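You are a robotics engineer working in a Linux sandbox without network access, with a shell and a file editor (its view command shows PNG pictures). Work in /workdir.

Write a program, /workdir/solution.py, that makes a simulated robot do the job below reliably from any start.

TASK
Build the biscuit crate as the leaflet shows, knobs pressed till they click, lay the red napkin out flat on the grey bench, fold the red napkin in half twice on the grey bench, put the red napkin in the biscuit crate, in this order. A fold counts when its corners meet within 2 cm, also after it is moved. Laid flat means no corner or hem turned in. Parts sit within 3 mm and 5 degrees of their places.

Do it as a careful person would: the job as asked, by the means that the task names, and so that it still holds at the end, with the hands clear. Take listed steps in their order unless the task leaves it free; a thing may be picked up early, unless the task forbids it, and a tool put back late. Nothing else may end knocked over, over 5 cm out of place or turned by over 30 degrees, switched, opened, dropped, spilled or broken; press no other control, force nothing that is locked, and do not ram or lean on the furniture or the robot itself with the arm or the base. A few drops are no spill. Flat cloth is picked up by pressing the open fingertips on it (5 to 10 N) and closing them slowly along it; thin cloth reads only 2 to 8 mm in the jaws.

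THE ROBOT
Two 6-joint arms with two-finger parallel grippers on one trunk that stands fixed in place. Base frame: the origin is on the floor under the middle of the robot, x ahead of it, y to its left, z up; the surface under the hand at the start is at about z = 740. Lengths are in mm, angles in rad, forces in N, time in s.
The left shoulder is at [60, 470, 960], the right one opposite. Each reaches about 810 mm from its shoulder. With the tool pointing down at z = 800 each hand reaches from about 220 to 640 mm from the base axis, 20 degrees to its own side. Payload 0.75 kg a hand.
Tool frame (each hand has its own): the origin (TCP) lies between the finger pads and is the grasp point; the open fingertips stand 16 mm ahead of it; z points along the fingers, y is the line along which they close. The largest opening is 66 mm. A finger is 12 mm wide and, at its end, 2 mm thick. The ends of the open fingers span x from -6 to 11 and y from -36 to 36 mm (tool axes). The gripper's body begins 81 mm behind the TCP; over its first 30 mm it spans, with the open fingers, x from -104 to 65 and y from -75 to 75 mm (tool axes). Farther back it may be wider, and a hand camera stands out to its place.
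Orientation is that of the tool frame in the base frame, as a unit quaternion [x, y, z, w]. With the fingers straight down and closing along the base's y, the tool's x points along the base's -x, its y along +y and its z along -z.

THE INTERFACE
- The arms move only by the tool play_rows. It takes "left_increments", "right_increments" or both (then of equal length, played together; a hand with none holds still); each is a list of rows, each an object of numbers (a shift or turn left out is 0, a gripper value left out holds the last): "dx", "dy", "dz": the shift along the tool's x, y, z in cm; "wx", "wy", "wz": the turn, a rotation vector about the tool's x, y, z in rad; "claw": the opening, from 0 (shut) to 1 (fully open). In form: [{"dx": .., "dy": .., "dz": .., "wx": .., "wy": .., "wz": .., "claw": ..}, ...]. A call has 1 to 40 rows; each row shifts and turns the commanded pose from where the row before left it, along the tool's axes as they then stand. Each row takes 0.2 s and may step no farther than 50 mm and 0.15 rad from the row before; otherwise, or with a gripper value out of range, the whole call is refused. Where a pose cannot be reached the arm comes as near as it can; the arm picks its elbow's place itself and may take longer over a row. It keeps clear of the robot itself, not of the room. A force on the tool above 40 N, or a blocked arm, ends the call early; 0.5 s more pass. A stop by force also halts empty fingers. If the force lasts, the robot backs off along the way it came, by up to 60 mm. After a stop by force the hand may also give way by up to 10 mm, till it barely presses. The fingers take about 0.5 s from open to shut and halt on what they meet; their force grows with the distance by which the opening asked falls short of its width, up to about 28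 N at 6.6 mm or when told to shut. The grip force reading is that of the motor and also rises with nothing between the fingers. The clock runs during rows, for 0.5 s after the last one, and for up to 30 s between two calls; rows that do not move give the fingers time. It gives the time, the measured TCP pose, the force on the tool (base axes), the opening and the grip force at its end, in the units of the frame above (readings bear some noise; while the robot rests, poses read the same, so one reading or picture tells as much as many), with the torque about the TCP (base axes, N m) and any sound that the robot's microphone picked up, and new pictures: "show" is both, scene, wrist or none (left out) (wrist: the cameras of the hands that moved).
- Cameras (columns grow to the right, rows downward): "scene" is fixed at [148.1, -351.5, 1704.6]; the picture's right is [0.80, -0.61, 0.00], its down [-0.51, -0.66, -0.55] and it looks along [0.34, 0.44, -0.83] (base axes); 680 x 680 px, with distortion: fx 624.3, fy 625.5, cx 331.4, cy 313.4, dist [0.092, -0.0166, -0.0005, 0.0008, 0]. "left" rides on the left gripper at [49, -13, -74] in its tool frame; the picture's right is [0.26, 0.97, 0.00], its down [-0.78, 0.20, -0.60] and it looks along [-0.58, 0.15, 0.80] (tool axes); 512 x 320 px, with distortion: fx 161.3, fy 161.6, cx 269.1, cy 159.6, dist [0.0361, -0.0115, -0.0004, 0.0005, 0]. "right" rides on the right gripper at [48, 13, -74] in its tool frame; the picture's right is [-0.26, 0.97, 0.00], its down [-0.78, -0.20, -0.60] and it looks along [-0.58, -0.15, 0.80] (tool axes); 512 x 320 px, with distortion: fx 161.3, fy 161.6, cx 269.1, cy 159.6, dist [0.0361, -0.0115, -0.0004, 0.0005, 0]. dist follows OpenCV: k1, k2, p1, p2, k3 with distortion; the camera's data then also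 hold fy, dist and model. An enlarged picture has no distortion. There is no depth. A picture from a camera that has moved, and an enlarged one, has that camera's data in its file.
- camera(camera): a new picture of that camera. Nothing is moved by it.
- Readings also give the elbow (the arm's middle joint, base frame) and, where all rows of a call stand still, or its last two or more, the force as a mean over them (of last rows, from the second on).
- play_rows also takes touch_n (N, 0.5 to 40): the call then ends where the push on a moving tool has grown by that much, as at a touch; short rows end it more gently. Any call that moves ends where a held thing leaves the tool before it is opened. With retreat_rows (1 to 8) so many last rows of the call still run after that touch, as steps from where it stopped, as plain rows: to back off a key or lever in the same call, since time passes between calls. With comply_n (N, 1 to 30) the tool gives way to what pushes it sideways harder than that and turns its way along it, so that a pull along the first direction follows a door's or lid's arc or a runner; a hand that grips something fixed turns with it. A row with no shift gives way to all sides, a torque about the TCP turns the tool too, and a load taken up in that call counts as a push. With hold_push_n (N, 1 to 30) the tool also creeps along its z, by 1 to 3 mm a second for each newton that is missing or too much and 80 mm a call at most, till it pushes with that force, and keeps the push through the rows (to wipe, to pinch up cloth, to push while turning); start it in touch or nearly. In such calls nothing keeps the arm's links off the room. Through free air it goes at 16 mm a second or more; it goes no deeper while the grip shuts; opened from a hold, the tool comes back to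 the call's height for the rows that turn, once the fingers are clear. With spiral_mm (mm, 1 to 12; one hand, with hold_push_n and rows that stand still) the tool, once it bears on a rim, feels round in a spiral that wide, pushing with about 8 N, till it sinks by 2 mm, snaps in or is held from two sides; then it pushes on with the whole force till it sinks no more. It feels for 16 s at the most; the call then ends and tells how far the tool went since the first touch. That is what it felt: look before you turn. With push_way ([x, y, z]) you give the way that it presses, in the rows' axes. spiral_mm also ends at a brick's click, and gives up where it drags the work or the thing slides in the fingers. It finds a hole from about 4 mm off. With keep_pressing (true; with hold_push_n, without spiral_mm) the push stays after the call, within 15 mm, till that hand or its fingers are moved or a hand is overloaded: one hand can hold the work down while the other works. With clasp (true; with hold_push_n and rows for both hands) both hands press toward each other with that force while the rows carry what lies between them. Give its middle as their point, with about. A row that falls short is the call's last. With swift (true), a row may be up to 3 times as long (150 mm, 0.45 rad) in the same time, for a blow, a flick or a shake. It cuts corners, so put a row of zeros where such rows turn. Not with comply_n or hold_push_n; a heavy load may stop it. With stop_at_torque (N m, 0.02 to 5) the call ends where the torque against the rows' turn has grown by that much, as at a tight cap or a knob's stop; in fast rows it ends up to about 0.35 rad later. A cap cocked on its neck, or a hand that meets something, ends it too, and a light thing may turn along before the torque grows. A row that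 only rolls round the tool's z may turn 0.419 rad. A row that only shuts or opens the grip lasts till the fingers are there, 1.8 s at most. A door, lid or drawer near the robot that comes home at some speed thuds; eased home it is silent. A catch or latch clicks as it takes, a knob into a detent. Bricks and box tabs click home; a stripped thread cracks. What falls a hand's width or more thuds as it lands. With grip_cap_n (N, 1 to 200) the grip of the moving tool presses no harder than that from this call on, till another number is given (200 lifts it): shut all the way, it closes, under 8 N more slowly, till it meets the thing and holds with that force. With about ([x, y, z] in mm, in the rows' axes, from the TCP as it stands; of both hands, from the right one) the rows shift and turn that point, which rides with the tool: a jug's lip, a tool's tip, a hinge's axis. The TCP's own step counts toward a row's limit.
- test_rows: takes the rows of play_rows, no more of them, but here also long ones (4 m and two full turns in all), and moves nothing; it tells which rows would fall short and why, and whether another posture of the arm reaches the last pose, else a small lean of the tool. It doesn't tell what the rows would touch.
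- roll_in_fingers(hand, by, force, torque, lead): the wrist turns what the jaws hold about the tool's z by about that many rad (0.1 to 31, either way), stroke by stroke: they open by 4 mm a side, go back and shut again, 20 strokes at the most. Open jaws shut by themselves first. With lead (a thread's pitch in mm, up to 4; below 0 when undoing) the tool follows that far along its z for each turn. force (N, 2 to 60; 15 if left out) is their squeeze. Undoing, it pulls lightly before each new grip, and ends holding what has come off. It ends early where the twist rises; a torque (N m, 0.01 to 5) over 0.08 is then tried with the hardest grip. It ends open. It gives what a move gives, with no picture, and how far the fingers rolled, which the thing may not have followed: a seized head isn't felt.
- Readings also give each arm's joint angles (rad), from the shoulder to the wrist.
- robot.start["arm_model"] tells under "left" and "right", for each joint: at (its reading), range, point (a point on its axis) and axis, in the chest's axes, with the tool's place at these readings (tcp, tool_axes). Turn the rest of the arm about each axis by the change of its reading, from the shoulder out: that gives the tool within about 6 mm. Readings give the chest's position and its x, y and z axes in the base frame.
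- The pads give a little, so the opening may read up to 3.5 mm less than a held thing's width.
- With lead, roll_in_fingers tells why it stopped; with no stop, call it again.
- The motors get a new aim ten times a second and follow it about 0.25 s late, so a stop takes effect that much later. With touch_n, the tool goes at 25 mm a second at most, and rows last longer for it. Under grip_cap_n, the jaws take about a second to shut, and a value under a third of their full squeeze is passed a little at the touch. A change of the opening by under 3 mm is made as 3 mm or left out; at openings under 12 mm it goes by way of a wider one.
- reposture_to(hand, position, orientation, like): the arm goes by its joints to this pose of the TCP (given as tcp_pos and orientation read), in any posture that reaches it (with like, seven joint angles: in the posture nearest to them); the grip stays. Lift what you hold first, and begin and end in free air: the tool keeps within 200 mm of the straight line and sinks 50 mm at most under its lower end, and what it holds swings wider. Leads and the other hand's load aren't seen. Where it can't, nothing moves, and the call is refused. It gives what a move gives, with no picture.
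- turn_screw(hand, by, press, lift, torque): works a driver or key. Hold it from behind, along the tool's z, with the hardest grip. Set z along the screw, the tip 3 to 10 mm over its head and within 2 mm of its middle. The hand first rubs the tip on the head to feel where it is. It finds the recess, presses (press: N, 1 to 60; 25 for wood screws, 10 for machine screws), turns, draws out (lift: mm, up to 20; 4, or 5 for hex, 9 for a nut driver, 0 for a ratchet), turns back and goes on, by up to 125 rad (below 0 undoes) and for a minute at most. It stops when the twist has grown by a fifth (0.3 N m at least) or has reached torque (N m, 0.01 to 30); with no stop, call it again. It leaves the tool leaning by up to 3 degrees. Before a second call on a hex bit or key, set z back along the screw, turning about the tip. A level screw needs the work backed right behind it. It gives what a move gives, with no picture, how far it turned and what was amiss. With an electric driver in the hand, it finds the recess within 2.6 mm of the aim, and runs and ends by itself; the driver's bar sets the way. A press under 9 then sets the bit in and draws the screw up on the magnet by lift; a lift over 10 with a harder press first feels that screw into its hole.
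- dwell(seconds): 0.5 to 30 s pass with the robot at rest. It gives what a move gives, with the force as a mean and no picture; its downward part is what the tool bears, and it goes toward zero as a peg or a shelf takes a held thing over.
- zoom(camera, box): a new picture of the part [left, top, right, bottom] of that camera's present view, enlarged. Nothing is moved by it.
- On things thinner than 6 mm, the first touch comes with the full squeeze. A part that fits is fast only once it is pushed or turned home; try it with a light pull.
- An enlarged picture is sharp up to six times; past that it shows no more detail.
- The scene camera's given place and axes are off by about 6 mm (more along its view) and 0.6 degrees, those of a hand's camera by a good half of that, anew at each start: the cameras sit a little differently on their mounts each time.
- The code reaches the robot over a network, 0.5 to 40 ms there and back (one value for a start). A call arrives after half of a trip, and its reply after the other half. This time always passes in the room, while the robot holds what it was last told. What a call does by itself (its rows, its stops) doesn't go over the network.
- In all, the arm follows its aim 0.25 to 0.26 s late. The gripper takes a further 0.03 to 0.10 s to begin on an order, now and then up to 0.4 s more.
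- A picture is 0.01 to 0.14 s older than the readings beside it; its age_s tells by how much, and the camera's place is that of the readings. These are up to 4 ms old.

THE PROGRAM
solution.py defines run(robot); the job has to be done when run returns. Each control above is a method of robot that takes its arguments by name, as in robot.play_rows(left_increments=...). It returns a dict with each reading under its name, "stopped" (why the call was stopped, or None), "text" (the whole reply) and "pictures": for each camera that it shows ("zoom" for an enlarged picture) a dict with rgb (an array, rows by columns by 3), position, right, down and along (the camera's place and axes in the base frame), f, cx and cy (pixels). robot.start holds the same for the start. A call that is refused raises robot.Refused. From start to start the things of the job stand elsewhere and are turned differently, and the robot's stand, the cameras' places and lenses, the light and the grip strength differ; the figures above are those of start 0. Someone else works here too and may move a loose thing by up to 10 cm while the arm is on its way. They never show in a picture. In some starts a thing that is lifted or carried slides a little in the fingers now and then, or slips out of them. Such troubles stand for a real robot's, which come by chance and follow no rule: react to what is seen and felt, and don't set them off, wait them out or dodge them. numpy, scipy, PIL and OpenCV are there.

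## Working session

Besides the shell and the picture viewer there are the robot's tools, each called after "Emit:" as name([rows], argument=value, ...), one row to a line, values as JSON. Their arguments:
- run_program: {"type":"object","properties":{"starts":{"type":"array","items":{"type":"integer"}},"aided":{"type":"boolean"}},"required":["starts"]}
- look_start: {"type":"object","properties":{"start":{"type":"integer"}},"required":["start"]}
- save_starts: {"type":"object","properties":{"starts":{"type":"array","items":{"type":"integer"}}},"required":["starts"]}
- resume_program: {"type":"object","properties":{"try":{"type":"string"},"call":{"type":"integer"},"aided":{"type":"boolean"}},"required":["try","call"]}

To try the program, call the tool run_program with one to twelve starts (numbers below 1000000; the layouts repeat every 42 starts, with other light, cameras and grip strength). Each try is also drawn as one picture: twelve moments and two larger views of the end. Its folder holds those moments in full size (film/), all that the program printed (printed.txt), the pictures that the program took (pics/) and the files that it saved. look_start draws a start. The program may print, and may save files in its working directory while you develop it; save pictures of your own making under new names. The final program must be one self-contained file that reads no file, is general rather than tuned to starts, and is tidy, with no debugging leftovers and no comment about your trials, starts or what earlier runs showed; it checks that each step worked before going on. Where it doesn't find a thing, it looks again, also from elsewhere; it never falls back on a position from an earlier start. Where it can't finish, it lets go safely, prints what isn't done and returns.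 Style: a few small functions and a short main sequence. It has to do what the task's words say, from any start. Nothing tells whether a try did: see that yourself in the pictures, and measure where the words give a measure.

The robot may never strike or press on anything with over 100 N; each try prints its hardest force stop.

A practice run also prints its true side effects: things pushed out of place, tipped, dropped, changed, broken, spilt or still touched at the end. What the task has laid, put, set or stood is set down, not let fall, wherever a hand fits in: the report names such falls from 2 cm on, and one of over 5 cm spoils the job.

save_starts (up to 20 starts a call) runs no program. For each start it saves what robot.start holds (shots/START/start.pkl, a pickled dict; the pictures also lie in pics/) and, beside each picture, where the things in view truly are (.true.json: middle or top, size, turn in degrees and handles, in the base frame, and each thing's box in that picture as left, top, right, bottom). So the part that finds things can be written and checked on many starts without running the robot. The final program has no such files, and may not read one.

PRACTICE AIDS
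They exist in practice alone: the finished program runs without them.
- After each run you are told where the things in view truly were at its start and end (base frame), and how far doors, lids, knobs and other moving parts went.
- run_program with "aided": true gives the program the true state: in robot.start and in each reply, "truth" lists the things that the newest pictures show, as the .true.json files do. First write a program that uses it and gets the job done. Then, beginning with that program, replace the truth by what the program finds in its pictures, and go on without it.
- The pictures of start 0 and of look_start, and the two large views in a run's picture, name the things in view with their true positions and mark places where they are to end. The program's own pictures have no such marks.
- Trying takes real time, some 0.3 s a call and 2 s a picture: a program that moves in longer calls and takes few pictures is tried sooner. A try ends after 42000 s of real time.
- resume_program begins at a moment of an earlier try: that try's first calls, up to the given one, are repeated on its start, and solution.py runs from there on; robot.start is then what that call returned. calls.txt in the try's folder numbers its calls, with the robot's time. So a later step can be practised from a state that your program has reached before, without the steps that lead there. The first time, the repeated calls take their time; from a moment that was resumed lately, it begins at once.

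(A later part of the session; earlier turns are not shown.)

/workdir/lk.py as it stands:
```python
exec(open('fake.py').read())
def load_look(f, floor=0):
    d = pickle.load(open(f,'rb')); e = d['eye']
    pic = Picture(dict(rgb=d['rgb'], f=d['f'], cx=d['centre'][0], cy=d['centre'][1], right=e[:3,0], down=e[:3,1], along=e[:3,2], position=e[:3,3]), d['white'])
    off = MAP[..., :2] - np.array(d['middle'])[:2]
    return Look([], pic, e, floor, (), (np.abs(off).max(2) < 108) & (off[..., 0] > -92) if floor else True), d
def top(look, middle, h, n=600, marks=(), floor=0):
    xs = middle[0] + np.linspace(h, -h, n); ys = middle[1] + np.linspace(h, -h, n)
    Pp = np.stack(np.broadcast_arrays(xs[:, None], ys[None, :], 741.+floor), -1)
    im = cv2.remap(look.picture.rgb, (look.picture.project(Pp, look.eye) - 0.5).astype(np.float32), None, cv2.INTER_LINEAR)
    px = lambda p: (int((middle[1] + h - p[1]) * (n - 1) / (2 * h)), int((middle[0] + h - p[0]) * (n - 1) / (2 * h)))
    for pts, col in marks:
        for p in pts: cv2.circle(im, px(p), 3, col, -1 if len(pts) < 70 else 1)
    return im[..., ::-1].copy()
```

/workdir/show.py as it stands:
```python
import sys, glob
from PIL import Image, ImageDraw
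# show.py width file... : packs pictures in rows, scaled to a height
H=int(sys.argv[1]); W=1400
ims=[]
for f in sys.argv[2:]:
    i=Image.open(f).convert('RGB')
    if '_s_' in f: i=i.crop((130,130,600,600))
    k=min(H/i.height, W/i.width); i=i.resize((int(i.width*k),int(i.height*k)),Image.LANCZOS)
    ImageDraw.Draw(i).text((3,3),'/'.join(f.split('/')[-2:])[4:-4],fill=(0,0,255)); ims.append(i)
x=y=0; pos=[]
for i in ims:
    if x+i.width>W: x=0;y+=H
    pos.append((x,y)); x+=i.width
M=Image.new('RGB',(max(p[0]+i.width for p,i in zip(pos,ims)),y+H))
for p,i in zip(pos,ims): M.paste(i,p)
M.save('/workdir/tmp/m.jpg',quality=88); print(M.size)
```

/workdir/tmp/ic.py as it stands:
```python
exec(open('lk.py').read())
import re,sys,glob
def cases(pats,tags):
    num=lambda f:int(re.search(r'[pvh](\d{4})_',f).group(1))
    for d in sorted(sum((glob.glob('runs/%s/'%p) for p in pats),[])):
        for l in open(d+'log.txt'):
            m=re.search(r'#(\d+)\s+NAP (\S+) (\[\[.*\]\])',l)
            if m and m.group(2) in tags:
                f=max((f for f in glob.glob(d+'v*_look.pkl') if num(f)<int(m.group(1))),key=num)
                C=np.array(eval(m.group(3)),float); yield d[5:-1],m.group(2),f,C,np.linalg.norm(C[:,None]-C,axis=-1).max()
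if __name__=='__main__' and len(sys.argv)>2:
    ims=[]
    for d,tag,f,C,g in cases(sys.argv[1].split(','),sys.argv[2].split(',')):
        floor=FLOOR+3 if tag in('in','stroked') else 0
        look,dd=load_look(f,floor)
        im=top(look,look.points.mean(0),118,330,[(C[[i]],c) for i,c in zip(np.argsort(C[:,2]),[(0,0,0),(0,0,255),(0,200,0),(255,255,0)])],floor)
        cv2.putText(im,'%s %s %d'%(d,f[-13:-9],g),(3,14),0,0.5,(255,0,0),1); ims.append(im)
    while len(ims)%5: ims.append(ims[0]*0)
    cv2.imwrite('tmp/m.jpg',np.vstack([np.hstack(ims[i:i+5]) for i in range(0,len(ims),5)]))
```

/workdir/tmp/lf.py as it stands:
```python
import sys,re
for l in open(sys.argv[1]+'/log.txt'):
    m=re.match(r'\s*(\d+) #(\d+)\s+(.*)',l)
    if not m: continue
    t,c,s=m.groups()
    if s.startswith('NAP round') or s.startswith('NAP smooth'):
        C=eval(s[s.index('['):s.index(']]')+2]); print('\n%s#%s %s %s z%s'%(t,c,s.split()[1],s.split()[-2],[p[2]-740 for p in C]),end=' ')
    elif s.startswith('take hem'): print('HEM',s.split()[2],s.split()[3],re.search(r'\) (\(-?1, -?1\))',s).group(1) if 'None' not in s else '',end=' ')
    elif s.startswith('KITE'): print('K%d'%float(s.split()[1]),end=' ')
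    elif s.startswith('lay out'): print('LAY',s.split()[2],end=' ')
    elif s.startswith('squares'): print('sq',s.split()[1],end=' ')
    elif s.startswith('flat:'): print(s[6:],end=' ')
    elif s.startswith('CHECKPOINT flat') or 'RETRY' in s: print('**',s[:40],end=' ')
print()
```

```bash
cd /workdir; for s in 100 101 104 87 85 91 96 84 86; do echo == $s; python3 tmp/lf.py runs/166_start$s | cut -c1-200 | sed 's/LAY 269.00/L/; s/ripple/r/; s/missing/m/; s/short/s/'; done
```

```text
== 100

688#606 round 0.32 z[1, 4, 2, 1] K368 LAY 300 L 
847#682 round 0.78 z[16, 1, 1, 2] HEM 1.52 True (-1, 1) L 
905#712 round 0.99 z[1, 8, 11, 1] sq 64 r 11.57 m 3.00 s 4.01 
937#732 smooth 1.00 z[2, 8, 8, 1] sq 64 r 11.52 m 3.00 s 2.75 ** CHECKPOINT flat ** RETRY stow_napkin the napkin's corners d 
1084#826 round 0.25 z[15, 26, 1, 1] K150 
1146#856 round 0.18 z[0, 0, 4, 2] K210 K394 LAY 300 L 
1364#959 round 0.70 z[1, 20, 0, 25] HEM 5.36 False (-1, 1) LAY 185.29 
1431#993 round 0.92 z[1, 3, 1, 23] sq 63 
1472#1017 smooth 0.93 z[1, 1, 1, 22] sq 63 HEM 1.31 True (1, 1) 
1529#1047 round 0.91 z[1, 1, 1, 23] sq 63 
1566#1071 smooth 0.92 z[1, 1, 1, 22] sq 62 HEM 1.09 True (1, 1) L 
1621#1099 round 0.98 z[1, 8, 6, 1] sq 64 r 11.33 m 3.00 s -1.01 
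1654#1119 smooth 0.98 z[1, 8, 6, 1] sq 64 r 11.97 m 3.00 s -1.05 ** CHECKPOINT flat ** RETRY stow_napkin the napkin is not seen 
2112#1407 round 0.31 z[1, 8, 1, 0] K211 K349 LAY 298.47 L 
2347#1513 round 0.67 z[1, 16, 4, 13] HEM inf False (-1, 1) 
2354#1519 round 0.67 z[1, 16, 4, 13] HEM inf False (-1, 1) 
2362#1525 round 0.67 z[1, 16, 4, 13] HEM inf False (-1, 1) 
2369#1531 round 0.67 z[1, 16, 4, 13] HEM inf False (-1, 1) 
2377#1537 round 0.67 z[1, 16, 4, 13] HEM inf False (-1, 1) 
2384#1543 round 0.67 z[1, 16, 4, 13] K342 LAY 265.08 L 
2536#1613 round 0.51 z[2, 8, 3, 5] K405 LAY 300 L ** RETRY stow_napkin the napkin is not laid 
== 101
** RETRY <lambda> a side or a rail is not w ** RETRY <lambda> a side or a rail is not w ** RETRY <lambda> a side or a rail is not w ** RETRY <lambda> a side or a rail is not w ** RETRY <lambda> a side
808#703 round 0.21 z[3, 2, 2, 1] 
867#741 round 0.23 z[2, 1, 1, 1] K294 K258 K379 LAY 300 L 
1147#875 round 0.78 z[1, 1, 3, 17] HEM 2.13 True (-1, -1) 
1198#909 round 0.78 z[1, 6, 3, 18] HEM 3.26 True (1, 1) L 
1279#958 round 0.56 z[4, 14, 30, -38] K370 L 
1393#1014 round 0.84 z[17, 4, 1, 1] HEM 2.60 True (1, 1) 
1446#1049 round 0.85 z[11, 13, 1, 5] HEM 5.80 False (1, 1) LAY 239.89 
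1510#1083 round 0.98 z[2, 8, 1, 7] sq 64 r 11.15 m 3.00 s 1.35 
1552#1109 smooth 1.00 z[1, 8, 1, 3] sq 64 r 11.92 m 1.50 s -2.85 HEM 3.23 True (1, 1) 
1598#1137 round 0.98 z[1, 11, 1, 3] HEM 5.49 False (-1, -1) LAY 250.52 
1664#1174 round 0.94 z[1, 12, 1, 2] HEM 2.29 True (-1, -1) L 
1726#1207 round 0.98 z[1, 11, 1, 2] sq 64 r 11.74 m 3.00 s 0.61 
1772#1237 smooth 0.99 z[1, 9, 1, 2] sq 64 r 11.29 m 3.00 s -0.91 ** CHECKPOINT flat ** RETRY stow_napkin the napkin is not neat 
1934#1347 round 0.27 z[1, 1, 7, 1] 
1947#1356 round 0.27 z[1, 1, 7, 1] K310 K392 LAY 300 L 
2203#1482 round 0.65 z[1, 8, 3, 1] HEM 4.37 False (-1, -1) 
2257#1513 round 0.65 z[1, 6, 3, 1] HEM 5.18 False (-1, 1) 
2311#1546 round 0.65 z[1, 1, 3, 1] HEM 5.60 False (-1, 1) LAY 217.86 
2380#1584 round 0.79 z[11, 9, 1, 2] HEM 0.78 True (-1, 1) 
2435#1619 round 0.76 z[10, 9, 1, 6] HEM 2.15 True (-1, 1) L 
2506#1658 round 0.84 z[1, 1, 2, 2] K364 K348 LAY 275.14 L ** RETRY stow_napkin the napkin is not laid 
== 104

1172#974 round 0.23 z[1, 2, 41, 2] 
1233#1004 round 0.16 z[53, 18, 1, 1] K365 LAY 296.85 L 
1391#1081 round 0.70 z[1, 29, 3, 1] HEM 1.61 True (-1, 1) L 
1447#1109 round 0.99 z[1, 3, 1, 21] sq 64 r 9.32 m 5.40 s -3.88 
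1480#1129 smooth 1.00 z[1, 3, 1, 14] sq 64 r 9.43 m 1.50 s -4.21 ** CHECKPOINT flat ** RETRY stow_napkin the napkin is not seen 
1984#1448 round 0.36 z[1, 6, 1, 13] K389 LAY 300 L 
2140#1525 round 0.76 z[1, 5, 7, 11] HEM 5.82 False (-1, 1) LAY 196.74 
2203#1558 round 0.77 z[1, 1, 4, 1] HEM 2.27 True (-1, 1) L 
2272#1592 round 0.81 z[1, 1, 1, 7] HEM 1.93 True (-1, 1) L 
2329#1621 round 0.38 z[14, 7, 1, 1] K118 
2391#1651 round 0.17 z[4, 26, 1, 17] K362 LAY 300 K353 LAY 300 K367 LAY 300 L ** RETRY stow_napkin the napkin is not laid 
== 87
** RETRY <lambda> a part has slipped out of ** RETRY make_room the crate does not come  
937#784 round 0.28 z[1, 4, 1, 24] K373 L 
1040#833 round 0.81 z[2, 5, 1, 1] HEM 1.10 True (-1, -1) L 
1099#864 round 0.98 z[1, 23, 3, 14] sq 64 r 10.64 m 6.00 s 2.27 
1132#884 smooth 0.98 z[1, 16, 2, 15] sq 64 r 9.93 m 3.00 s 1.37 ** CHECKPOINT flat ** RETRY stow_napkin the napkin's corners d 
1293#993 round 0.26 z[23, 13, 1, 24] K144 
1369#1033 round 0.20 z[4, 1, 0, 24] K84 
1445#1075 round 0.15 z[20, 13, 3, 36] K261 
1568#1133 round 0.17 z[1, 5, 0, 17] K326 K361 LAY 300 L 
1786#1234 round 0.74 z[2, 33, 4, 12] HEM 2.64 True (1, 1) L 
1848#1267 round 0.83 z[11, 20, 1, 1] HEM 1.62 True (1, 1) 
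1899#1298 round 0.84 z[6, 18, 1, 1] HEM 1.94 True (-1, 1) L 
1963#1330 round 0.85 z[1, 2, 9, 8] HEM 2.00 True (1, 1) L 
2022#1361 round 0.85 z[2, 14, 1, 1] HEM 1.27 True (-1, 1) L 
2082#1392 round 0.59 z[1, 9, 6, -47] K374 LAY 300 L 
2229#1465 round 0.79 z[11, 1, 24, 23] HEM 2.08 True (1, 1) 
2274#1494 round 0.79 z[12, 1, 17, 17] HEM 2.40 True (-1, -1) L 
2328#1522 round 0.98 z[1, 8, 7, 16] sq 64 r 11.45 m 3.00 s 5.50 
2361#1542 smooth 0.98 z[1, 13, 5, 15] sq 64 r 11.44 m 3.00 s 5.41 ** CHECKPOINT flat ** RETRY stow_napkin the napkin's corners d 
== 85

695#624 round 0.23 z[1, 1, 1, 6] 
754#653 round 0.18 z[1, 1, 1, 4] K342 LAY 294.35 L 
912#729 round 0.64 z[3, 37, 6, 1] HEM 9.51 True (1, 1) L 
974#761 round 0.67 z[1, 50, 12, 1] HEM 6.33 False (-1, 1) LAY 173.07 
1029#789 round 0.67 z[1, 14, 4, 12] HEM 5.41 False (-1, 1) LAY 165.81 
1089#821 round 0.82 z[1, 1, 16, 1] HEM 2.62 True (-1, -1) L 
1150#854 round 0.85 z[24, 1, 8, 19] HEM 0.78 True (1, 1) L 
1212#884 round 0.98 z[1, 19, 1, 1] sq 64 r 10.24 m 3.00 s -1.41 
1244#904 smooth 0.99 z[1, 10, 1, 1] sq 64 r 9.68 m 3.00 s -4.44 ** CHECKPOINT flat ** RETRY stow_napkin the napkin is not seen 
1663#1171 round 0.23 z[1, 1, 1, 6] K173 
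1768#1228 round 0.29 z[17, 18, 4, 1] K365 L 
1873#1279 round 0.81 z[11, 3, 2, 7] HEM 2.23 True (-1, 1) L 
1926#1306 round 0.98 z[1, 19, 1, 1] sq 64 r 8.46 m 4.50 s -0.36 
1959#1326 smooth 0.99 z[1, 15, 1, 1] sq 64 r 9.34 m 4.50 s -2.13 HEM 2.54 True (1, 1) L 
2013#1353 round 0.99 z[12, 1, 4, 5] sq 64 r 11.42 m 3.00 s -2.61 
2046#1373 smooth 0.99 z[10, 1, 4, 4] sq 64 r 10.85 m 3.00 s -4.01 ** CHECKPOINT flat ** RETRY stow_napkin the napkin is not seen 
2491#1655 round 0.32 z[17, 18, 23, 1] K262 
2609#1716 round 0.25 z[12, 2, 2, 1] K366 L ** RETRY stow_napkin the napkin is not laid 
== 91

870#761 round 0.22 z[1, 1, 8, 0] K278 K318 K390 LAY 300 L 
1139#888 round 0.73 z[2, 26, 8, 10] HEM 5.12 False (1, 1) LAY 232.15 
1198#920 round 0.98 z[6, 18, 5, 10] sq 64 r 15.47 m 10.50 s 10.80 
1235#944 smooth 0.98 z[3, 15, 4, 9] sq 64 r 13.92 m 10.50 s 7.81 HEM 1.78 True (-1, 1) L 
1290#971 round 1.00 z[3, 1, 1, 9] sq 64 r 11.67 m 3.00 s -3.59 
1322#991 smooth 1.00 z[3, 1, 1, 10] sq 64 r 11.58 m 3.00 s -4.47 ** CHECKPOINT flat ** RETRY stow_napkin the napkin is not seen 
1798#1290 round 0.18 z[9, 1, 1, 1] K375 LAY 300 L 
1981#1384 round 0.87 z[1, 7, 1, 23] HEM 1.76 True (1, 1) 
2025#1409 round 0.94 z[1, 14, 7, 1] sq 64 r 10.18 m 6.00 s 3.90 
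2057#1429 smooth 0.96 z[1, 11, 5, 1] sq 64 r 11.55 m 6.00 s -0.30 HEM 0.98 True (-1, -1) L 
2113#1457 round 1.00 z[6, 1, 1, 8] sq 64 r 11.15 m 1.50 s -2.36 
2145#1477 smooth 1.00 z[5, 1, 1, 8] sq 64 r 11.13 m 1.50 s -3.11 ** CHECKPOINT flat ** RETRY stow_napkin the napkin's corners d 
2308#1587 round 0.26 z[5, 10, 1, 9] K117 
2381#1624 round 0.15 z[1, 0, 11, 1] K119 
2454#1665 round 0.22 z[1, 13, 12, 1] K184 K371 L 
2619#1745 round 0.77 z[34, 1, 1, 2] HEM 0.93 True (-1, -1) L ** RETRY stow_napkin the napkin is not laid 
== 96

893#776 round 0.20 z[17, 2, 1, 38] K350 LAY 300 L 
1086#869 round 0.45 z[3, 1, 2, 1] K321 K369 K354 K357 LAY 280.46 L 
1446#1041 round 0.60 z[8, 1, 1, 1] HEM 2.56 True (1, 1) 
1490#1068 round 0.61 z[7, 1, 1, 10] HEM 2.65 True (-1, 1) 
1533#1095 round 0.62 z[5, 1, 1, 11] HEM 3.40 True (1, 1) L 
1592#1125 round 0.98 z[4, 11, 8, 15] sq 64 r 11.96 m 3.00 s 2.94 
1628#1147 smooth 0.99 z[4, 9, 3, 10] sq 64 r 11.51 m 3.00 s -1.56 ** CHECKPOINT flat 
1673#1177 round 0.88 z[4, 9, 2, 10] HEM 1.40 True (1, 1) L 
1730#1206 round 1.00 z[1, 1, 1, 1] sq 64 r 11.49 m 1.50 s -3.57 
1765#1228 smooth 1.00 z[1, 1, 1, 1] sq 64 r 10.47 m 1.50 s -5.01 ** CHECKPOINT flat ** RETRY stow_napkin the napkin is not seen 
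2280#1552 round 0.26 z[1, 1, 1, 10] K358 LAY 300 L 
2448#1631 round 0.92 z[1, 1, 12, 1] HEM 1.01 True (1, 1) 
2498#1663 round 0.93 z[1, 1, 2, 1] HEM 6.26 False (-1, 1) LAY 224.02 
2554#1691 round 0.98 z[4, 8, 1, 10] sq 64 r 12.45 m 1.50 s 0.32 
2593#1713 smooth 1.00 z[1, 8, 1, 7] sq 64 r 10.58 m 1.50 s -5.59 ** CHECKPOINT flat ** RETRY stow_napkin the napkin is not seen 
== 84

700#621 round 0.29 z[2, 3, 1, 4] K388 LAY 300 L 
870#700 round 0.84 z[2, 10, 1, 1] HEM 0.59 True (-1, -1) L 
929#730 round 0.98 z[1, 1, 1, 2] sq 64 r 11.16 m 4.50 s 7.32 
962#750 smooth 0.99 z[1, 1, 1, 2] sq 64 r 10.37 m 3.00 s -0.71 ** CHECKPOINT flat ** RETRY stow_napkin the napkin is not seen ** RETRY stow_napkin the right arm cannot r 
1465#1060 round 0.24 z[1, 1, 3, 1] K344 LAY 270.48 K350 LAY 275.46 L 
1721#1185 round 0.58 z[1, 1, 1, 1] K293 K376 L 
1906#1275 round 0.96 z[1, 1, 8, 1] sq 64 r 15.78 m 3.00 s 7.81 
1937#1293 smooth 0.97 z[1, 1, 4, 1] sq 64 r 13.05 m 1.50 s 3.20 ** CHECKPOINT flat ** RETRY stow_napkin the napkin is not neat 
2001#1334 round 0.51 z[4, 3, 1, 2] K387 LAY 300 L 
2174#1411 round 0.91 z[1, 21, 6, 1] HEM 0.99 True (-1, 1) L 
2230#1439 round 0.98 z[1, 11, 1, 8] sq 64 r 13.51 m 4.20 s 4.34 
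2263#1459 smooth 1.00 z[1, 10, 1, 8] sq 64 r 10.35 m 3.00 s -2.96 ** CHECKPOINT flat ** RETRY stow_napkin the napkin is not seen 
== 86

702#621 round 0.24 z[16, 2, 1, 5] K391 L 
807#670 round 0.97 z[6, 2, 13, 1] sq 64 r 13.09 m 4.50 s 3.15 
844#692 smooth 0.98 z[6, 2, 2, 1] sq 64 r 11.60 m 2.10 s 2.35 ** CHECKPOINT flat ** RETRY stow_napkin the napkin is not neat 
910#738 round 0.50 z[8, 5, 1, 9] 
966#774 round 0.49 z[7, 6, 1, 9] K273 K368 L 
1138#861 round 0.42 z[23, 1, -4, 15] K321 K367 LAY 300 L 
1346#960 round 0.97 z[3, 2, 1, 9] sq 64 r 13.09 m 3.00 s 4.45 
1379#980 smooth 0.97 z[2, 2, 1, 8] sq 64 r 13.12 m 3.00 s 4.29 ** CHECKPOINT flat ** RETRY stow_napkin once more 
1890#1300 round 0.24 z[1, 1, 1, 1] K288 K240 K372 LAY 300 L 
2158#1430 round 0.81 z[1, 7, 9, 1] HEM 1.83 True (1, 1) L 
2229#1466 round 0.97 z[1, 1, 2, 12] sq 64 r 11.57 m 7.50 s 2.67 
2270#1492 smooth 0.97 z[1, 1, 2, 11] sq 64 r 11.78 m 7.50 s 1.46 HEM 0.61 True (-1, -1) L 
2328#1521 round 1.00 z[9, 13, 2, 1] sq 64 r 11.31 m 1.50 s -2.88 
2364#1543 smooth 1.00 z[8, 11, 2, 1] sq 64 r 11.32 m 1.50 s -3.36 ** CHECKPOINT flat ** RETRY stow_napkin the napkin's corners d 
```

```bash
cd /workdir; ls runs/166_start93 | grep -E 'v0(55|68)' ; ls runs/166_start103 | grep -E 'v(077|124|13[05])'; python3 show.py 330 runs/166_start93/v055[0-9]_look.jpg runs/166_start93/v068[0-5]_look.jpg runs/166_start103/v077[0-4]_look.jpg runs/166_start103/v124[0-6]_look.jpg runs/166_start103/v129[0-9]_look.jpg runs/166_start97/v145[0-7]_look.jpg
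```

```text
v0550_look.jpg
v0550_look.pkl
v0554_look.jpg
v0554_look.pkl
v0683_look.jpg
v0683_look.pkl
v0688_look.pkl
v0772_look.jpg
v0772_look.pkl
v0776_look.jpg
v0776_look.pkl
v1244_look.jpg
v1244_look.pkl
v1304_look.pkl
v1305_look.pkl
v1354_look.pkl
v1355_look.pkl
(1320, 660)
```

View /workdir/tmp/m.jpg

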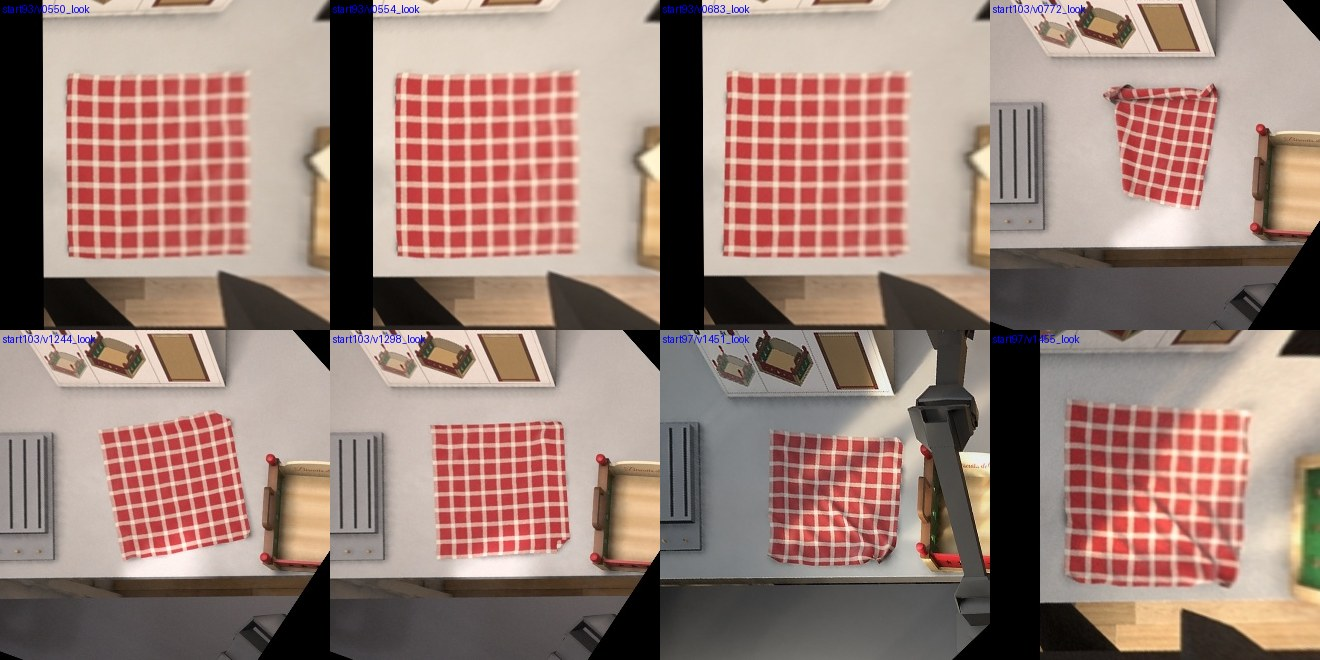

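```bash
cd /workdir; for d in runs/166_*; do grep -A6 "gaps stroked" $d/log.txt | grep -E "gaps|CORNER|NEAT|excess" | sed "s/^/${d:9} /" ; done; python3 tmp/ic.py '166_*' in,stroked
```

```text
start100 2021 #1350       gaps stroked [8, 14, 7, 17, 9, 20]
start100 2021 #1350    CORNER differs 0.15 reach [9.2 8.2]
start100 2021 #1350 NEAT 4 regular 13 whole 12
start104 1826 #1346       gaps stroked [3, 12, 17, 11, 14, 16]
start104 1826 #1346    CORNER differs 0.13 reach [9.8 7.8]
start104 1826 #1346 NEAT 4 regular 17 whole 16
start104 1826 #1346    excess [3.3 5.8 8.9 9.8]
start104 1826 #1346    CORNER differs 0.13 reach [9.8 7.8]
start84 1338 #978       gaps stroked [13, 5, 20, 9, 11, 18]
start84 1338 #978    CORNER differs 0.30 reach [  1.4 -11.8]
start84 1338 #978 NEAT 4 regular 17 whole 16
start84 1338 #978    excess [-4.4  5.6  5.7  9. ]
start84 1338 #978    CORNER differs 0.30 reach [  1.4 -11.8]
start84 2613 #1674       gaps stroked [8, 7, 24, 10, 25, 30]
start84 2613 #1674    CORNER differs 0.13 reach [-1.2 17.2]
start84 2613 #1674 NEAT 4 regular 15 whole 13
start84 2613 #1674    excess [-2.7  1.2  5.6  7.7]
start85 1566 #1108       gaps stroked [3, 17, 12, 15, 9, 10]
start85 1566 #1108 NEAT 4 regular 9 whole 7
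start85 2372 #1578       gaps stroked [11, 29, 6, 19, 12, 30]
start85 2372 #1578 NEAT 4 regular 8 whole 7
start86 1770 #1223       gaps stroked [5, 9, 14, 9, 17, 12]
start86 1770 #1223    CORNER differs 0.14 reach [4.8 2.9]
start86 1770 #1223 NEAT 4 regular 16 whole 16
start86 1770 #1223    excess [3.  5.  7.5 9.5]
start86 1770 #1223    CORNER differs 0.14 reach [4.8 2.9]
start91 1708 #1232       gaps stroked [16, 21, 14, 13, 25, 33]
start91 1708 #1232    CORNER differs 0.29 reach [ 19.8 -13.2]
start91 1708 #1232 NEAT 4 regular 18 whole 15
start91 1708 #1232    excess [-9.5  6.5  7.   9.5]
start96 2154 #1471       gaps stroked [18, 23, 9, 10, 9, 16]
start96 2154 #1471    CORNER differs 0.13 reach [15.8  4.8]
start96 2154 #1471 NEAT 4 regular 17 whole 16
start96 2154 #1471    excess [ 1.5  5.5 10.5 18.5]
start96 2154 #1471    CORNER differs 0.13 reach [15.8  4.8]
start96 2933 #1924       gaps stroked [16, 12, 12, 3, 4, 3]
start96 2933 #1924    CORNER differs 0.15 reach [0.8 8.2]
start96 2933 #1924 NEAT 4 regular 13 whole 13
```

View /workdir/tmp/m.jpg

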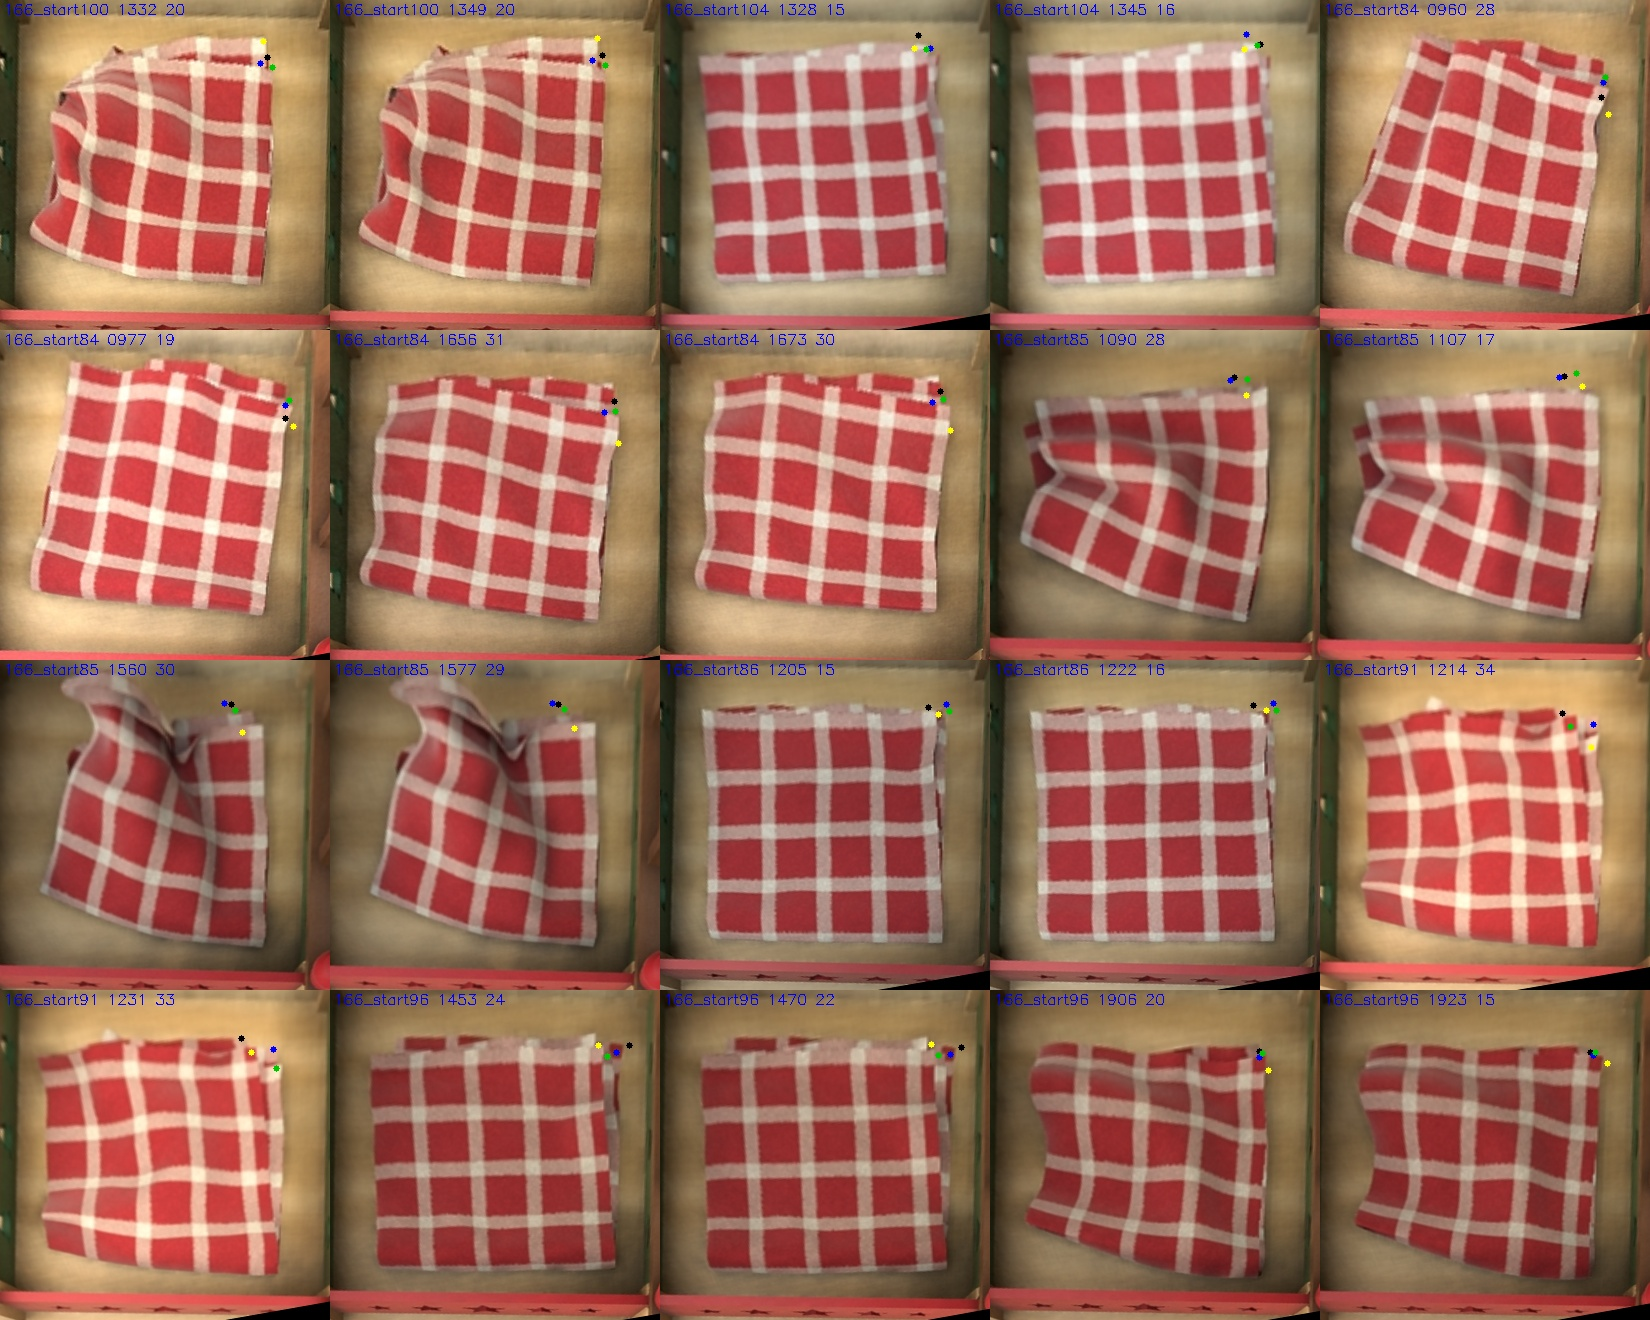

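```bash
cd /workdir; cat lib/j_crate.py; awk '$1<=216' runs/166_start93/log.txt | cut -c1-200 | tail -42
```

```text
# ---------------------------------------------------------------- sides and rails

CRATE_AT = frame([398, 72, BENCH], turn(Z, -3))      # where the left arm reaches all of the crate
CARRY = BENCH + 165                                  # with the tool this high, what it carries clears the crate


def strain(q):
    """How awkward a posture is: near a joint's end, with the elbow stretched, or with the wrist straight."""
    room = np.minimum(q - LIMITS[:, 0], LIMITS[:, 1] - q)
    straight = np.interp(abs(q[4]), [0, 0.25, 0.5], [20, 1.5, 0])
    return 10 * np.maximum(0.25 - room, 0).sum() + 3 * max(1.0 - q[2], 0) + straight + 0.5 * (q[4] < 0) + 0.1 * abs(q[5])


def column(arm, T, top):
    """The strain of going straight down to T from the height top, and the posture up there."""
    start = arm.posture(T)
    postures = None if start is None else arm.postures(line(T, shifted(T, (top - T[2, 3]) * Z), step=45), start)
    return (np.inf, None) if postures is None else (max(map(strain, [start] + postures)), postures[-1])


def swing_over(arm, T, top):
    cost, q = column(arm, T, top)
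    if q is None:
        raise Failed(f"the {arm.side} arm cannot reach {T[:3, 3].round()}")
    arm.swing(shifted(T, (top - T[2, 3]) * Z), q)


def grip_height(part):
    return 32.0 if part.shape is RAIL else part.shape.corners[:, 2].max() - 14


def wall_holds(part):
    """The ways to hold a side or a rail in its middle, leaning along it, each with a cost."""
    return [((lean / 18) ** 2, frame(grip_height(part) * Z, turn(Y, lean) @ pointing_down(flip)) @ frame(-3 * X))
            for flip in (0, 180) for lean in range(-40, 41, 5)]


def cheapest(arm, ways):
    """Of ways (cost, tool pose at the start, at the end, ...), the one that is easiest for the arm."""
    def effort(way):
        (a, first), (b, last) = (column(arm, T, max(CARRY, T[2, 3] + 50)) for T in way[1:3])
        return way[0] + a + b + (0.3 * np.abs(first - last).max() if np.isfinite(a + b) else 0)
    cost, best = min(((effort(way), way) for way in ways), key=lambda pair: pair[0])
    log('plan', cost, best[0])
    if not np.isfinite(cost):
        raise Failed(f"a part of the crate is out of the {arm.side} arm's reach")
    return best


def watch_from(cell, bearing, off=25.0):
    """Turns a hand's camera on the crate: the left one from the left, else the right one."""
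    cell.watcher = cell.left if bearing > 0 else cell.right
    middle = cell.base.T[:3, 3] + 40 * Z
    views = (400, bearing, 36), (450, bearing, 55), (560, bearing, 40), (620, heading(cell.watcher.shoulder - middle), 36)
    poses = [aimed(cell.watcher, middle, *view, off=off) for view in views]
    cell.watcher.swing(next((T for T in poses if cell.watcher.posture(T) is not None), poses[0]))


def best_fit(cell, views, part, starts, shift, tilt, enough=1.0):
    """Fits a part from each of some poses till one fit is good enough, and keeps the best."""
    fits = []
    for T in starts:
        part.expect(T, shift, tilt)
        cell.place_crate(cell.base.T)
        cell.fit([(picture, Guess(eye.T, None, 0.7, 0.12)) for picture, eye in views], [part], (14,) + NEAR)
        fits.append((part.share, part.T))
        if part.share > enough:
            break
    log('   best fit', [round(f[0], 2) for f in fits])
    share, part.T = max(fits, key=lambda pair: pair[0])
    return share


def find_crate(cell):
    """Checks that the crate is where it was, and looks for it if it is not."""
    base, arm = cell.base, cell.watcher
    for attempt in range(4):
        before, views = base.T, cell.views([base.corners], cell.arms if attempt > 1 else [arm], scene=attempt > 0)
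        starts = [shifted(before, step) for step in block((0, -14, 14), (0, -14, 14), [0])]
        share = best_fit(cell, views, base, starts, (8, 8, 0), (0, 0, 3), 0.6)
        log('crate', attempt, share, deg(gap(before, base.T))[[0, 1, 5]])
        if share > 0.4 - 0.04 * attempt:
            return cell.place_crate(base.T)
        cell.place_crate(before)
        picture, eye = (arm.camera.shoot(), arm.eye(arm.joints)) if attempt == 1 else (cell.scene.shoot(), cell.scene_eye)
        search(picture, eye, [base, *cell.built], 140, range(-45, 45, 3))
    raise Failed("the crate is not to be seen")


def crate_holds(cell):
    """Where the crate, as far as it is built, can be held to draw it along."""
    if not cell.built:
        return [(0, frame([-PITCH, y, 45], pointing_down(yaw))) for y in (-PITCH, PITCH) for yaw in (0, 90, -90)]
    tops = {tuple(place[:2, 3]): (part, place) for part, place in cell.built.items() if part.shape is not KNOB}
    return [(cost, place @ hold) for part, place in tops.values() for cost, hold in wall_holds(part)]


def move_crate(cell, arm, goal, within):
    """Draws the crate over the bench while the other hand watches, going past the goal by as much as it lags."""
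    base, bearing = cell.base, -110 if arm is cell.left else 100
    arrived = lambda: np.all(np.abs(gap(base.T, goal)[[0, 1, 5]]) < [within, within, within / 90])
    park(arm)
    watch_from(cell, bearing)
    find_crate(cell)
    for _ in range(5):
        log('move', deg(gap(base.T, goal))[[0, 1, 5]])
        if arrived():
            return
        hold = cheapest(arm, [(cost, base.T @ hold, goal @ hold, hold) for cost, hold in crate_holds(cell)])[3]
        swing_over(arm, base.T @ hold, CARRY + 15)
        arm.move(shifted(base.T @ hold, 60 * Z), width=46, rest=1)
        before = base.T
        find_crate(cell)
        if np.linalg.norm(gap(before, base.T)[:3]) < 8:
            arm.move(base.T @ hold, step=8, rest=1)
            arm.grip(0, 4)
            rep(arm, 'post')
            for _ in range(4):
                if arrived() or arm.width < 3:
                    break
                start, step = arm.goal @ inv(hold), gap(base.T, goal) * [1, 1, 0, 0, 0, 1]
                arm.play([T @ hold for T in line(start, nudged(start, step), step=np.clip(np.linalg.norm(step) / 30, 5, 10))])
                cell.place_crate(frame((arm.pose @ inv(hold))[:3, 3] * [1, 1, 0] + BENCH * Z, goal[:3, :3]))
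                if np.linalg.norm(step) > 150:
                    watch_from(cell, bearing)
                find_crate(cell)
                log('  dragged', deg(gap(base.T, goal))[[0, 1, 5]], arm.force)
            arm.relax()
            arm.grip(46)
        arm.rise(CARRY + 15)
        find_crate(cell)
    raise Failed("the crate does not come to where it is needed")


def keep_in_reach(cell):
    """Draws the crate back if it has been moved."""
    if np.any(np.abs(gap(cell.base.T, CRATE_AT)[[0, 1, 5]]) > [30, 30, 0.25]):
        move_crate(cell, cell.left, CRATE_AT, 9)


def take_part(cell, part, hold, opening):
    """Lifts a side or a rail off the board. Gives the tool's pose on it."""
    arm = cell.left
    swing_over(arm, part.T @ hold, CARRY)
    arm.move(shifted(part.T @ hold, 60 * Z), width=opening, rest=1)
    arm.settle()
    part.expect(part.T, (3, 3, 0), (0.2, 0, 1))
    views = cell.views([part.corners], [arm], scene=False)
    cell.fit(views, [part])
    draw('take', views, [part], cell.things)
    log('take', part.share, deg(gap(part.prior, part.T)))
    if part.share < 0.2:
        part.T = part.prior
        raise Failed("a side or a rail is not where it was")
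    arm.move(shifted(part.T @ hold, 40 * Z), part.T @ hold, step=8, rest=1)
    arm.grip(0, 4)
    rep(arm, 'shut')
    hold = inv(part.T) @ arm.pose
    hold[1, 3] = 0
    arm.rise(arm.goal[2, 3] + 25, 6)
    arm.rise(CARRY + 25)
    rep(arm, 'lifted')
    check_grip(arm)
    return hold


def check_grip(arm):
    arm.read(arm.robot.dwell(seconds=0.5))
    if arm.width < 2.5:
        raise Failed("a part has slipped out of the fingers")


def find_part(cell, part, places):
    """Looks for a side or a rail that has been moved or has fallen: at each of some places, and then round them."""
    arm, alike = cell.left, [thing for thing in cell.things if thing is not part and thing.shape.colour == part.shape.colour]
    for T, wide in [(T, wide) for wide in (False, True) for T in places]:
        arm.swing(aimed(arm, T[:3, 3], 330, heading(arm.shoulder - T[:3, 3]), 62))
        arm.grip(OPENING, 1)
        views, starts = cell.views([T[:3, 3] + block(*[np.multiply([-1, 1], 140 + 90 * wide)] * 2, [20])], [arm]), []
        for tilt in (0, 30, -30) + (90, -90) * wide:
            part.T = T @ frame(R=turn(X, tilt))
            if wide:
                search(views[1][0], views[1][1].T, [part], 130, range(-90, 90, 5), alike)
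            starts += [part.T] + [part.T @ frame(20 * Z, turn(Y, slant)) for slant in (-11, 0, 11) if not wide and not tilt]
        share = best_fit(cell, views, part, starts, 8, (12, 4, 4), 0.55)
        draw('find', views, [part], cell.things)
        log('find part', share, part.T[:3, 3], part.T[:3, 2])
        if share > 0.3:
            return
    raise Failed("a side or a rail is not to be seen")


def watch_part(cell, part, hold):
    """Looks at the part in the left hand and at the crate. Gives the tool's pose on the part."""
    arm, base = cell.left, cell.base
    check_grip(arm)
    part.T = arm.pose @ inv(hold)
    ends = [apply(part.T, block([x - 25, x + 25], [-20, 20], [-50, 40])) for x in (-105, 105)]
    views = cell.views(ends + [np.vstack([part.corners, base.corners])], [cell.right], scene=False)
    fit_both = lambda: cell.fit(views, [part.expect(part.T, (4, 1, 4), (0.7, 3, 0.7)), base.expect(base.T, (3, 3, 0), (0, 0, 1))])
    fit_both()
    if part.share < 0.4:                 # it may have slid in the fingers
        slides = [frame(hold[:3, 3] - down * Z, turn(Y, twist)) @ frame(-hold[:3, 3]) for down in (0, 12, 22) for twist in (0, -12, 12, -24, 24)]
        if best_fit(cell, views, part, [part.prior @ slide for slide in slides], (6, 1, 6), (0.7, 5, 0.7), 0.5) < 0.2:
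            part.T = arm.pose @ inv(hold)
        fit_both()
    cell.place_crate(base.T)
    if base.share < 0.25:
        find_crate(cell)
    draw('watch', views, [part, base], cell.things)
    log('  watch', part.share, base.share, 'part', deg(gap(part.prior, part.T)), 'base', deg(gap(base.prior, base.T))[[0, 1, 5]], 'err', gap(arm.goal, arm.pose)[:3], 'F', arm.force)
    return inv(part.T) @ arm.pose


def misfit(part, seat):
    """How far each end of a side or a rail is from its place, in the place's axes."""
    ends = np.array([-PITCH * X, PITCH * X])
    return apply(inv(seat) @ part.T, ends) - ends


def wiggle(arm, radius, twist):
    T = arm.goal
    circles = [np.r_[radius * min(1, a / 540) * level(a), 0, 0, twist * np.sin(np.radians(0.6 * a))] for a in range(0, 1080, 45)]
    arm.play([nudged(T, step) for step in circles] + [T, T], lead=False)


def fit_part(cell, part, place, bearing):
    """Takes a side or a rail from the board and lowers it into its place (given in the base's frame)."""
    arm = cell.left
    opening, entry = (28, PEG_TOP - POST_TOP) if part.shape is RAIL else (20, POST_TOP - FLOOR)
    places = (place, place @ frame(R=turn(Z, 180)))
    if part.T[2, 2] < 0.7:
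        raise Failed("a side or a rail has fallen over")
    keep_in_reach(cell)
    hold, place = cheapest(arm, [(cost, part.T @ hold, cell.base.T @ p @ hold, hold, p) for cost, hold in wall_holds(part) for p in places])[3:]
    hold = take_part(cell, part, hold, opening)
    watch_from(cell, bearing)
    over = lambda up: shifted(cell.base.T @ place @ hold, up * Z)
    highest = lambda: misfit(part, cell.base.T @ place)[:, 2].max()
    pegs = PEG_TOP - place[2, 3]
    swing_over(arm, over(0), max(CARRY, over(pegs + 35)[2, 3]))
    for _ in range(8):
        for up, step in ((pegs + 24, 8), (entry + 6, 4)):
            arm.move(over(max(arm.goal[2, 3] - over(0)[2, 3] - 5, pegs + 9)), over(up), step=step, rest=1)
            arm.settle()
            hold = watch_part(cell, part, hold)
            log('   misfit', up, misfit(part, cell.base.T @ place).ravel())
        arm.move(over(entry + 4), over(entry - 10), step=2, rest=2)
        hold = watch_part(cell, part, hold)
        log('   misfit in', misfit(part, cell.base.T @ place).ravel())
        if highest() > entry - 4.5:
            wiggle(arm, 2.5, 0.01)
            hold = watch_part(cell, part, hold)
            log('   misfit wiggled', misfit(part, cell.base.T @ place).ravel())
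        if highest() <= entry - 4.5:
            arm.move(over(entry - 13), over(-4), step=4, rest=2)
            hold = watch_part(cell, part, hold)
            log('   misfit down', misfit(part, cell.base.T @ place).ravel())
            if highest() < 2.5:
                break
        arm.rise(over(pegs + 35)[2, 3], 6)
    else:
        raise Failed("a side or a rail does not go into its place")
    arm.relax(1)
    arm.grip(opening + 4)
    arm.rise(CARRY)
    cell.built[part] = place
    cell.place_crate(cell.base.T)


def build_walls(cell, parts):
    green, cream, red, other_green, rail, other_rail = parts
    for part, x, y in ((cream, 1, 0), (red, -1, 0), (green, 0, 1), (other_green, 0, -1), (rail, 0, 1), (other_rail, 0, -1)):
        log('== part', part.shape.colour, x, y)
        place = frame([x * PITCH, y * PITCH, POST_TOP if part.shape is RAIL else FLOOR], turn(Z, 90 * x))
        haunts = part.T, cell.base.T @ place
        persist(cell, lambda _: fit_part(cell, part, place, -70 if x < 0 else -110), 4, lambda _: find_part(cell, part, haunts))
 125 #128 == part cream 1 0
 125 #128 plan 2.62 1.23
 129 #132 take 0.76 [ 0.8  1.2  0.  -0.   0.   0.2]
 133 #134 shut l p [470.7 336.2 805.9] err [ 0.9 -0.1  0.9] [-0.3 -0.1 -0.1] F [ 6.8 -2.7  8. ] w 5.20
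 136 #136 lifted l p [469.4 338.3 929.8] err [-0.4  1.9 -0.2] [0.3 0.2 0.4] F [-2.   1.6 -6.4] w 5.20
 143 #145   watch 0.72 0.81 part [-0.1  2.7 -2.   0.2 -0.  -0.3] base [ 0.3 -0.3 -0.1] err [ 0.4  0.2 -2.8] F [ 5.9 -3.6  3.4]
 143 #145    misfit 93.60 [ 3.3  0.2 88.3  3.3 -0.3 89.3]
 148 #151   watch 0.69 0.81 part [-0.1  0.2 -0.2  0.1  0.   0.1] base [-0.   0.1 -0. ] err [-0.5  1.1 -1.3] F [-1.8  1.2  2.4]
 148 #151    misfit 56.60 [ 1.5  0.1 54.4  1.5  0.9 55.8]
 152 #156   watch 0.47 0.80 part [-0.  -1.8 -0.5 -3.5  0.3 -0.2] base [-0.   0.3 -0. ] err [0.7 1.7 0.6] F [1.  2.6 4.8]
 152 #156    misfit in [-0.3 -0.3 47.8 -0.7 -1.2 33.7]
 159 #161   watch 0.46 0.79 part [ 0.1 -2.4 -0.2 -3.6 -0.1  0.2] base [-0.1 -0.4 -0.2] err [ 0.5  2.5 -5.6] F [2.  0.6 2.6]
 159 #161    misfit wiggled [ 0.1 -0.5 47.8 -1.5 -0.2 20.9]
 166 #168   watch 0.73 0.80 part [ 0.1 -0.7  0.5 -0.1 -0.4 -0.1] base [-0.4 -0.3  0. ] err [ 0.5 -0.7 12.4] F [-10.3   8.3  -5.5]
 166 #168    misfit 93.60 [ -1.7  -1.  107.8  -1.7  -2.4 105.2]
 171 #174    best fit [0.68]
 171 #174   watch 0.70 0.81 part [ 0.  -1.1  0.4 -0.  -0.1 -0.1] base [ 0.4 -0.3 -0. ] err [ 0.7  3.7 -7.3] F [ 8.4 -2.2  4.7]
 171 #174    misfit 56.60 [-1.5  0.3 64.8 -3.7 -0.3 33.5]
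 171 #174 RETRY <lambda> the left arm cannot reach [517.  68. 849.]
 175 #176    TRUTH cream arched side [513.  59. 753.]
 184 #185    best fit [0.0, 0.0, 0.0, 0.0, 0.0, 0.0]
 184 #185 find part 0.00 [466.2 335.3 748. ] [-0. -0.  1.]
 187 #189    best fit [0.02, 0.04, 0.05, 0.04, 0.02, 0.11]
 187 #189 find part 0.11 [516.9  70.6 749.2] [-0.5  0.   0.9]
 190 #193    best fit [0.06, 0.07, 0.08, 0.53, 0.0]
 190 #193 find part 0.53 [427.1 198.6 746.2] [-0.  -1.  -0.1]
 190 #193 RETRY <lambda> a side or a rail has fallen over
 197 #202    best fit [0.0, 0.0, 0.0, 0.0, 0.0, 0.0]
 197 #202 find part 0.00 [466.2 335.3 748. ] [-0. -0.  1.]
 200 #206    best fit [0.02, 0.04, 0.05, 0.03, 0.02, 0.12]
 200 #206 find part 0.12 [517.5  71.4 748.7] [-0.5 -0.   0.9]
 203 #210    best fit [0.06, 0.09, 0.08, 0.52, 0.0]
 203 #210 find part 0.52 [426.7 198.7 746. ] [-0.  -1.  -0.1]
 203 #210 RETRY <lambda> a side or a rail has fallen over
 211 #219    best fit [0.0, 0.0, 0.0, 0.0, 0.0, 0.0]
 211 #219 find part 0.00 [466.2 335.3 748. ] [-0. -0.  1.]
 214 #223    best fit [0.02, 0.04, 0.05, 0.03, 0.03, 0.1]
 214 #223 find part 0.10 [517.6  71.5 748.7] [-0.5  0.   0.9]
 216 #227    best fit [0.06, 0.09, 0.07, 0.51, 0.0]
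 216 #227 find part 0.51 [427.1 198.8 746. ] [-0.  -1.  -0.1]
 216 #227 RETRY <lambda> a side or a rail has fallen over
 216 #227 BUILD FAILED a side or a rail has fallen over
```

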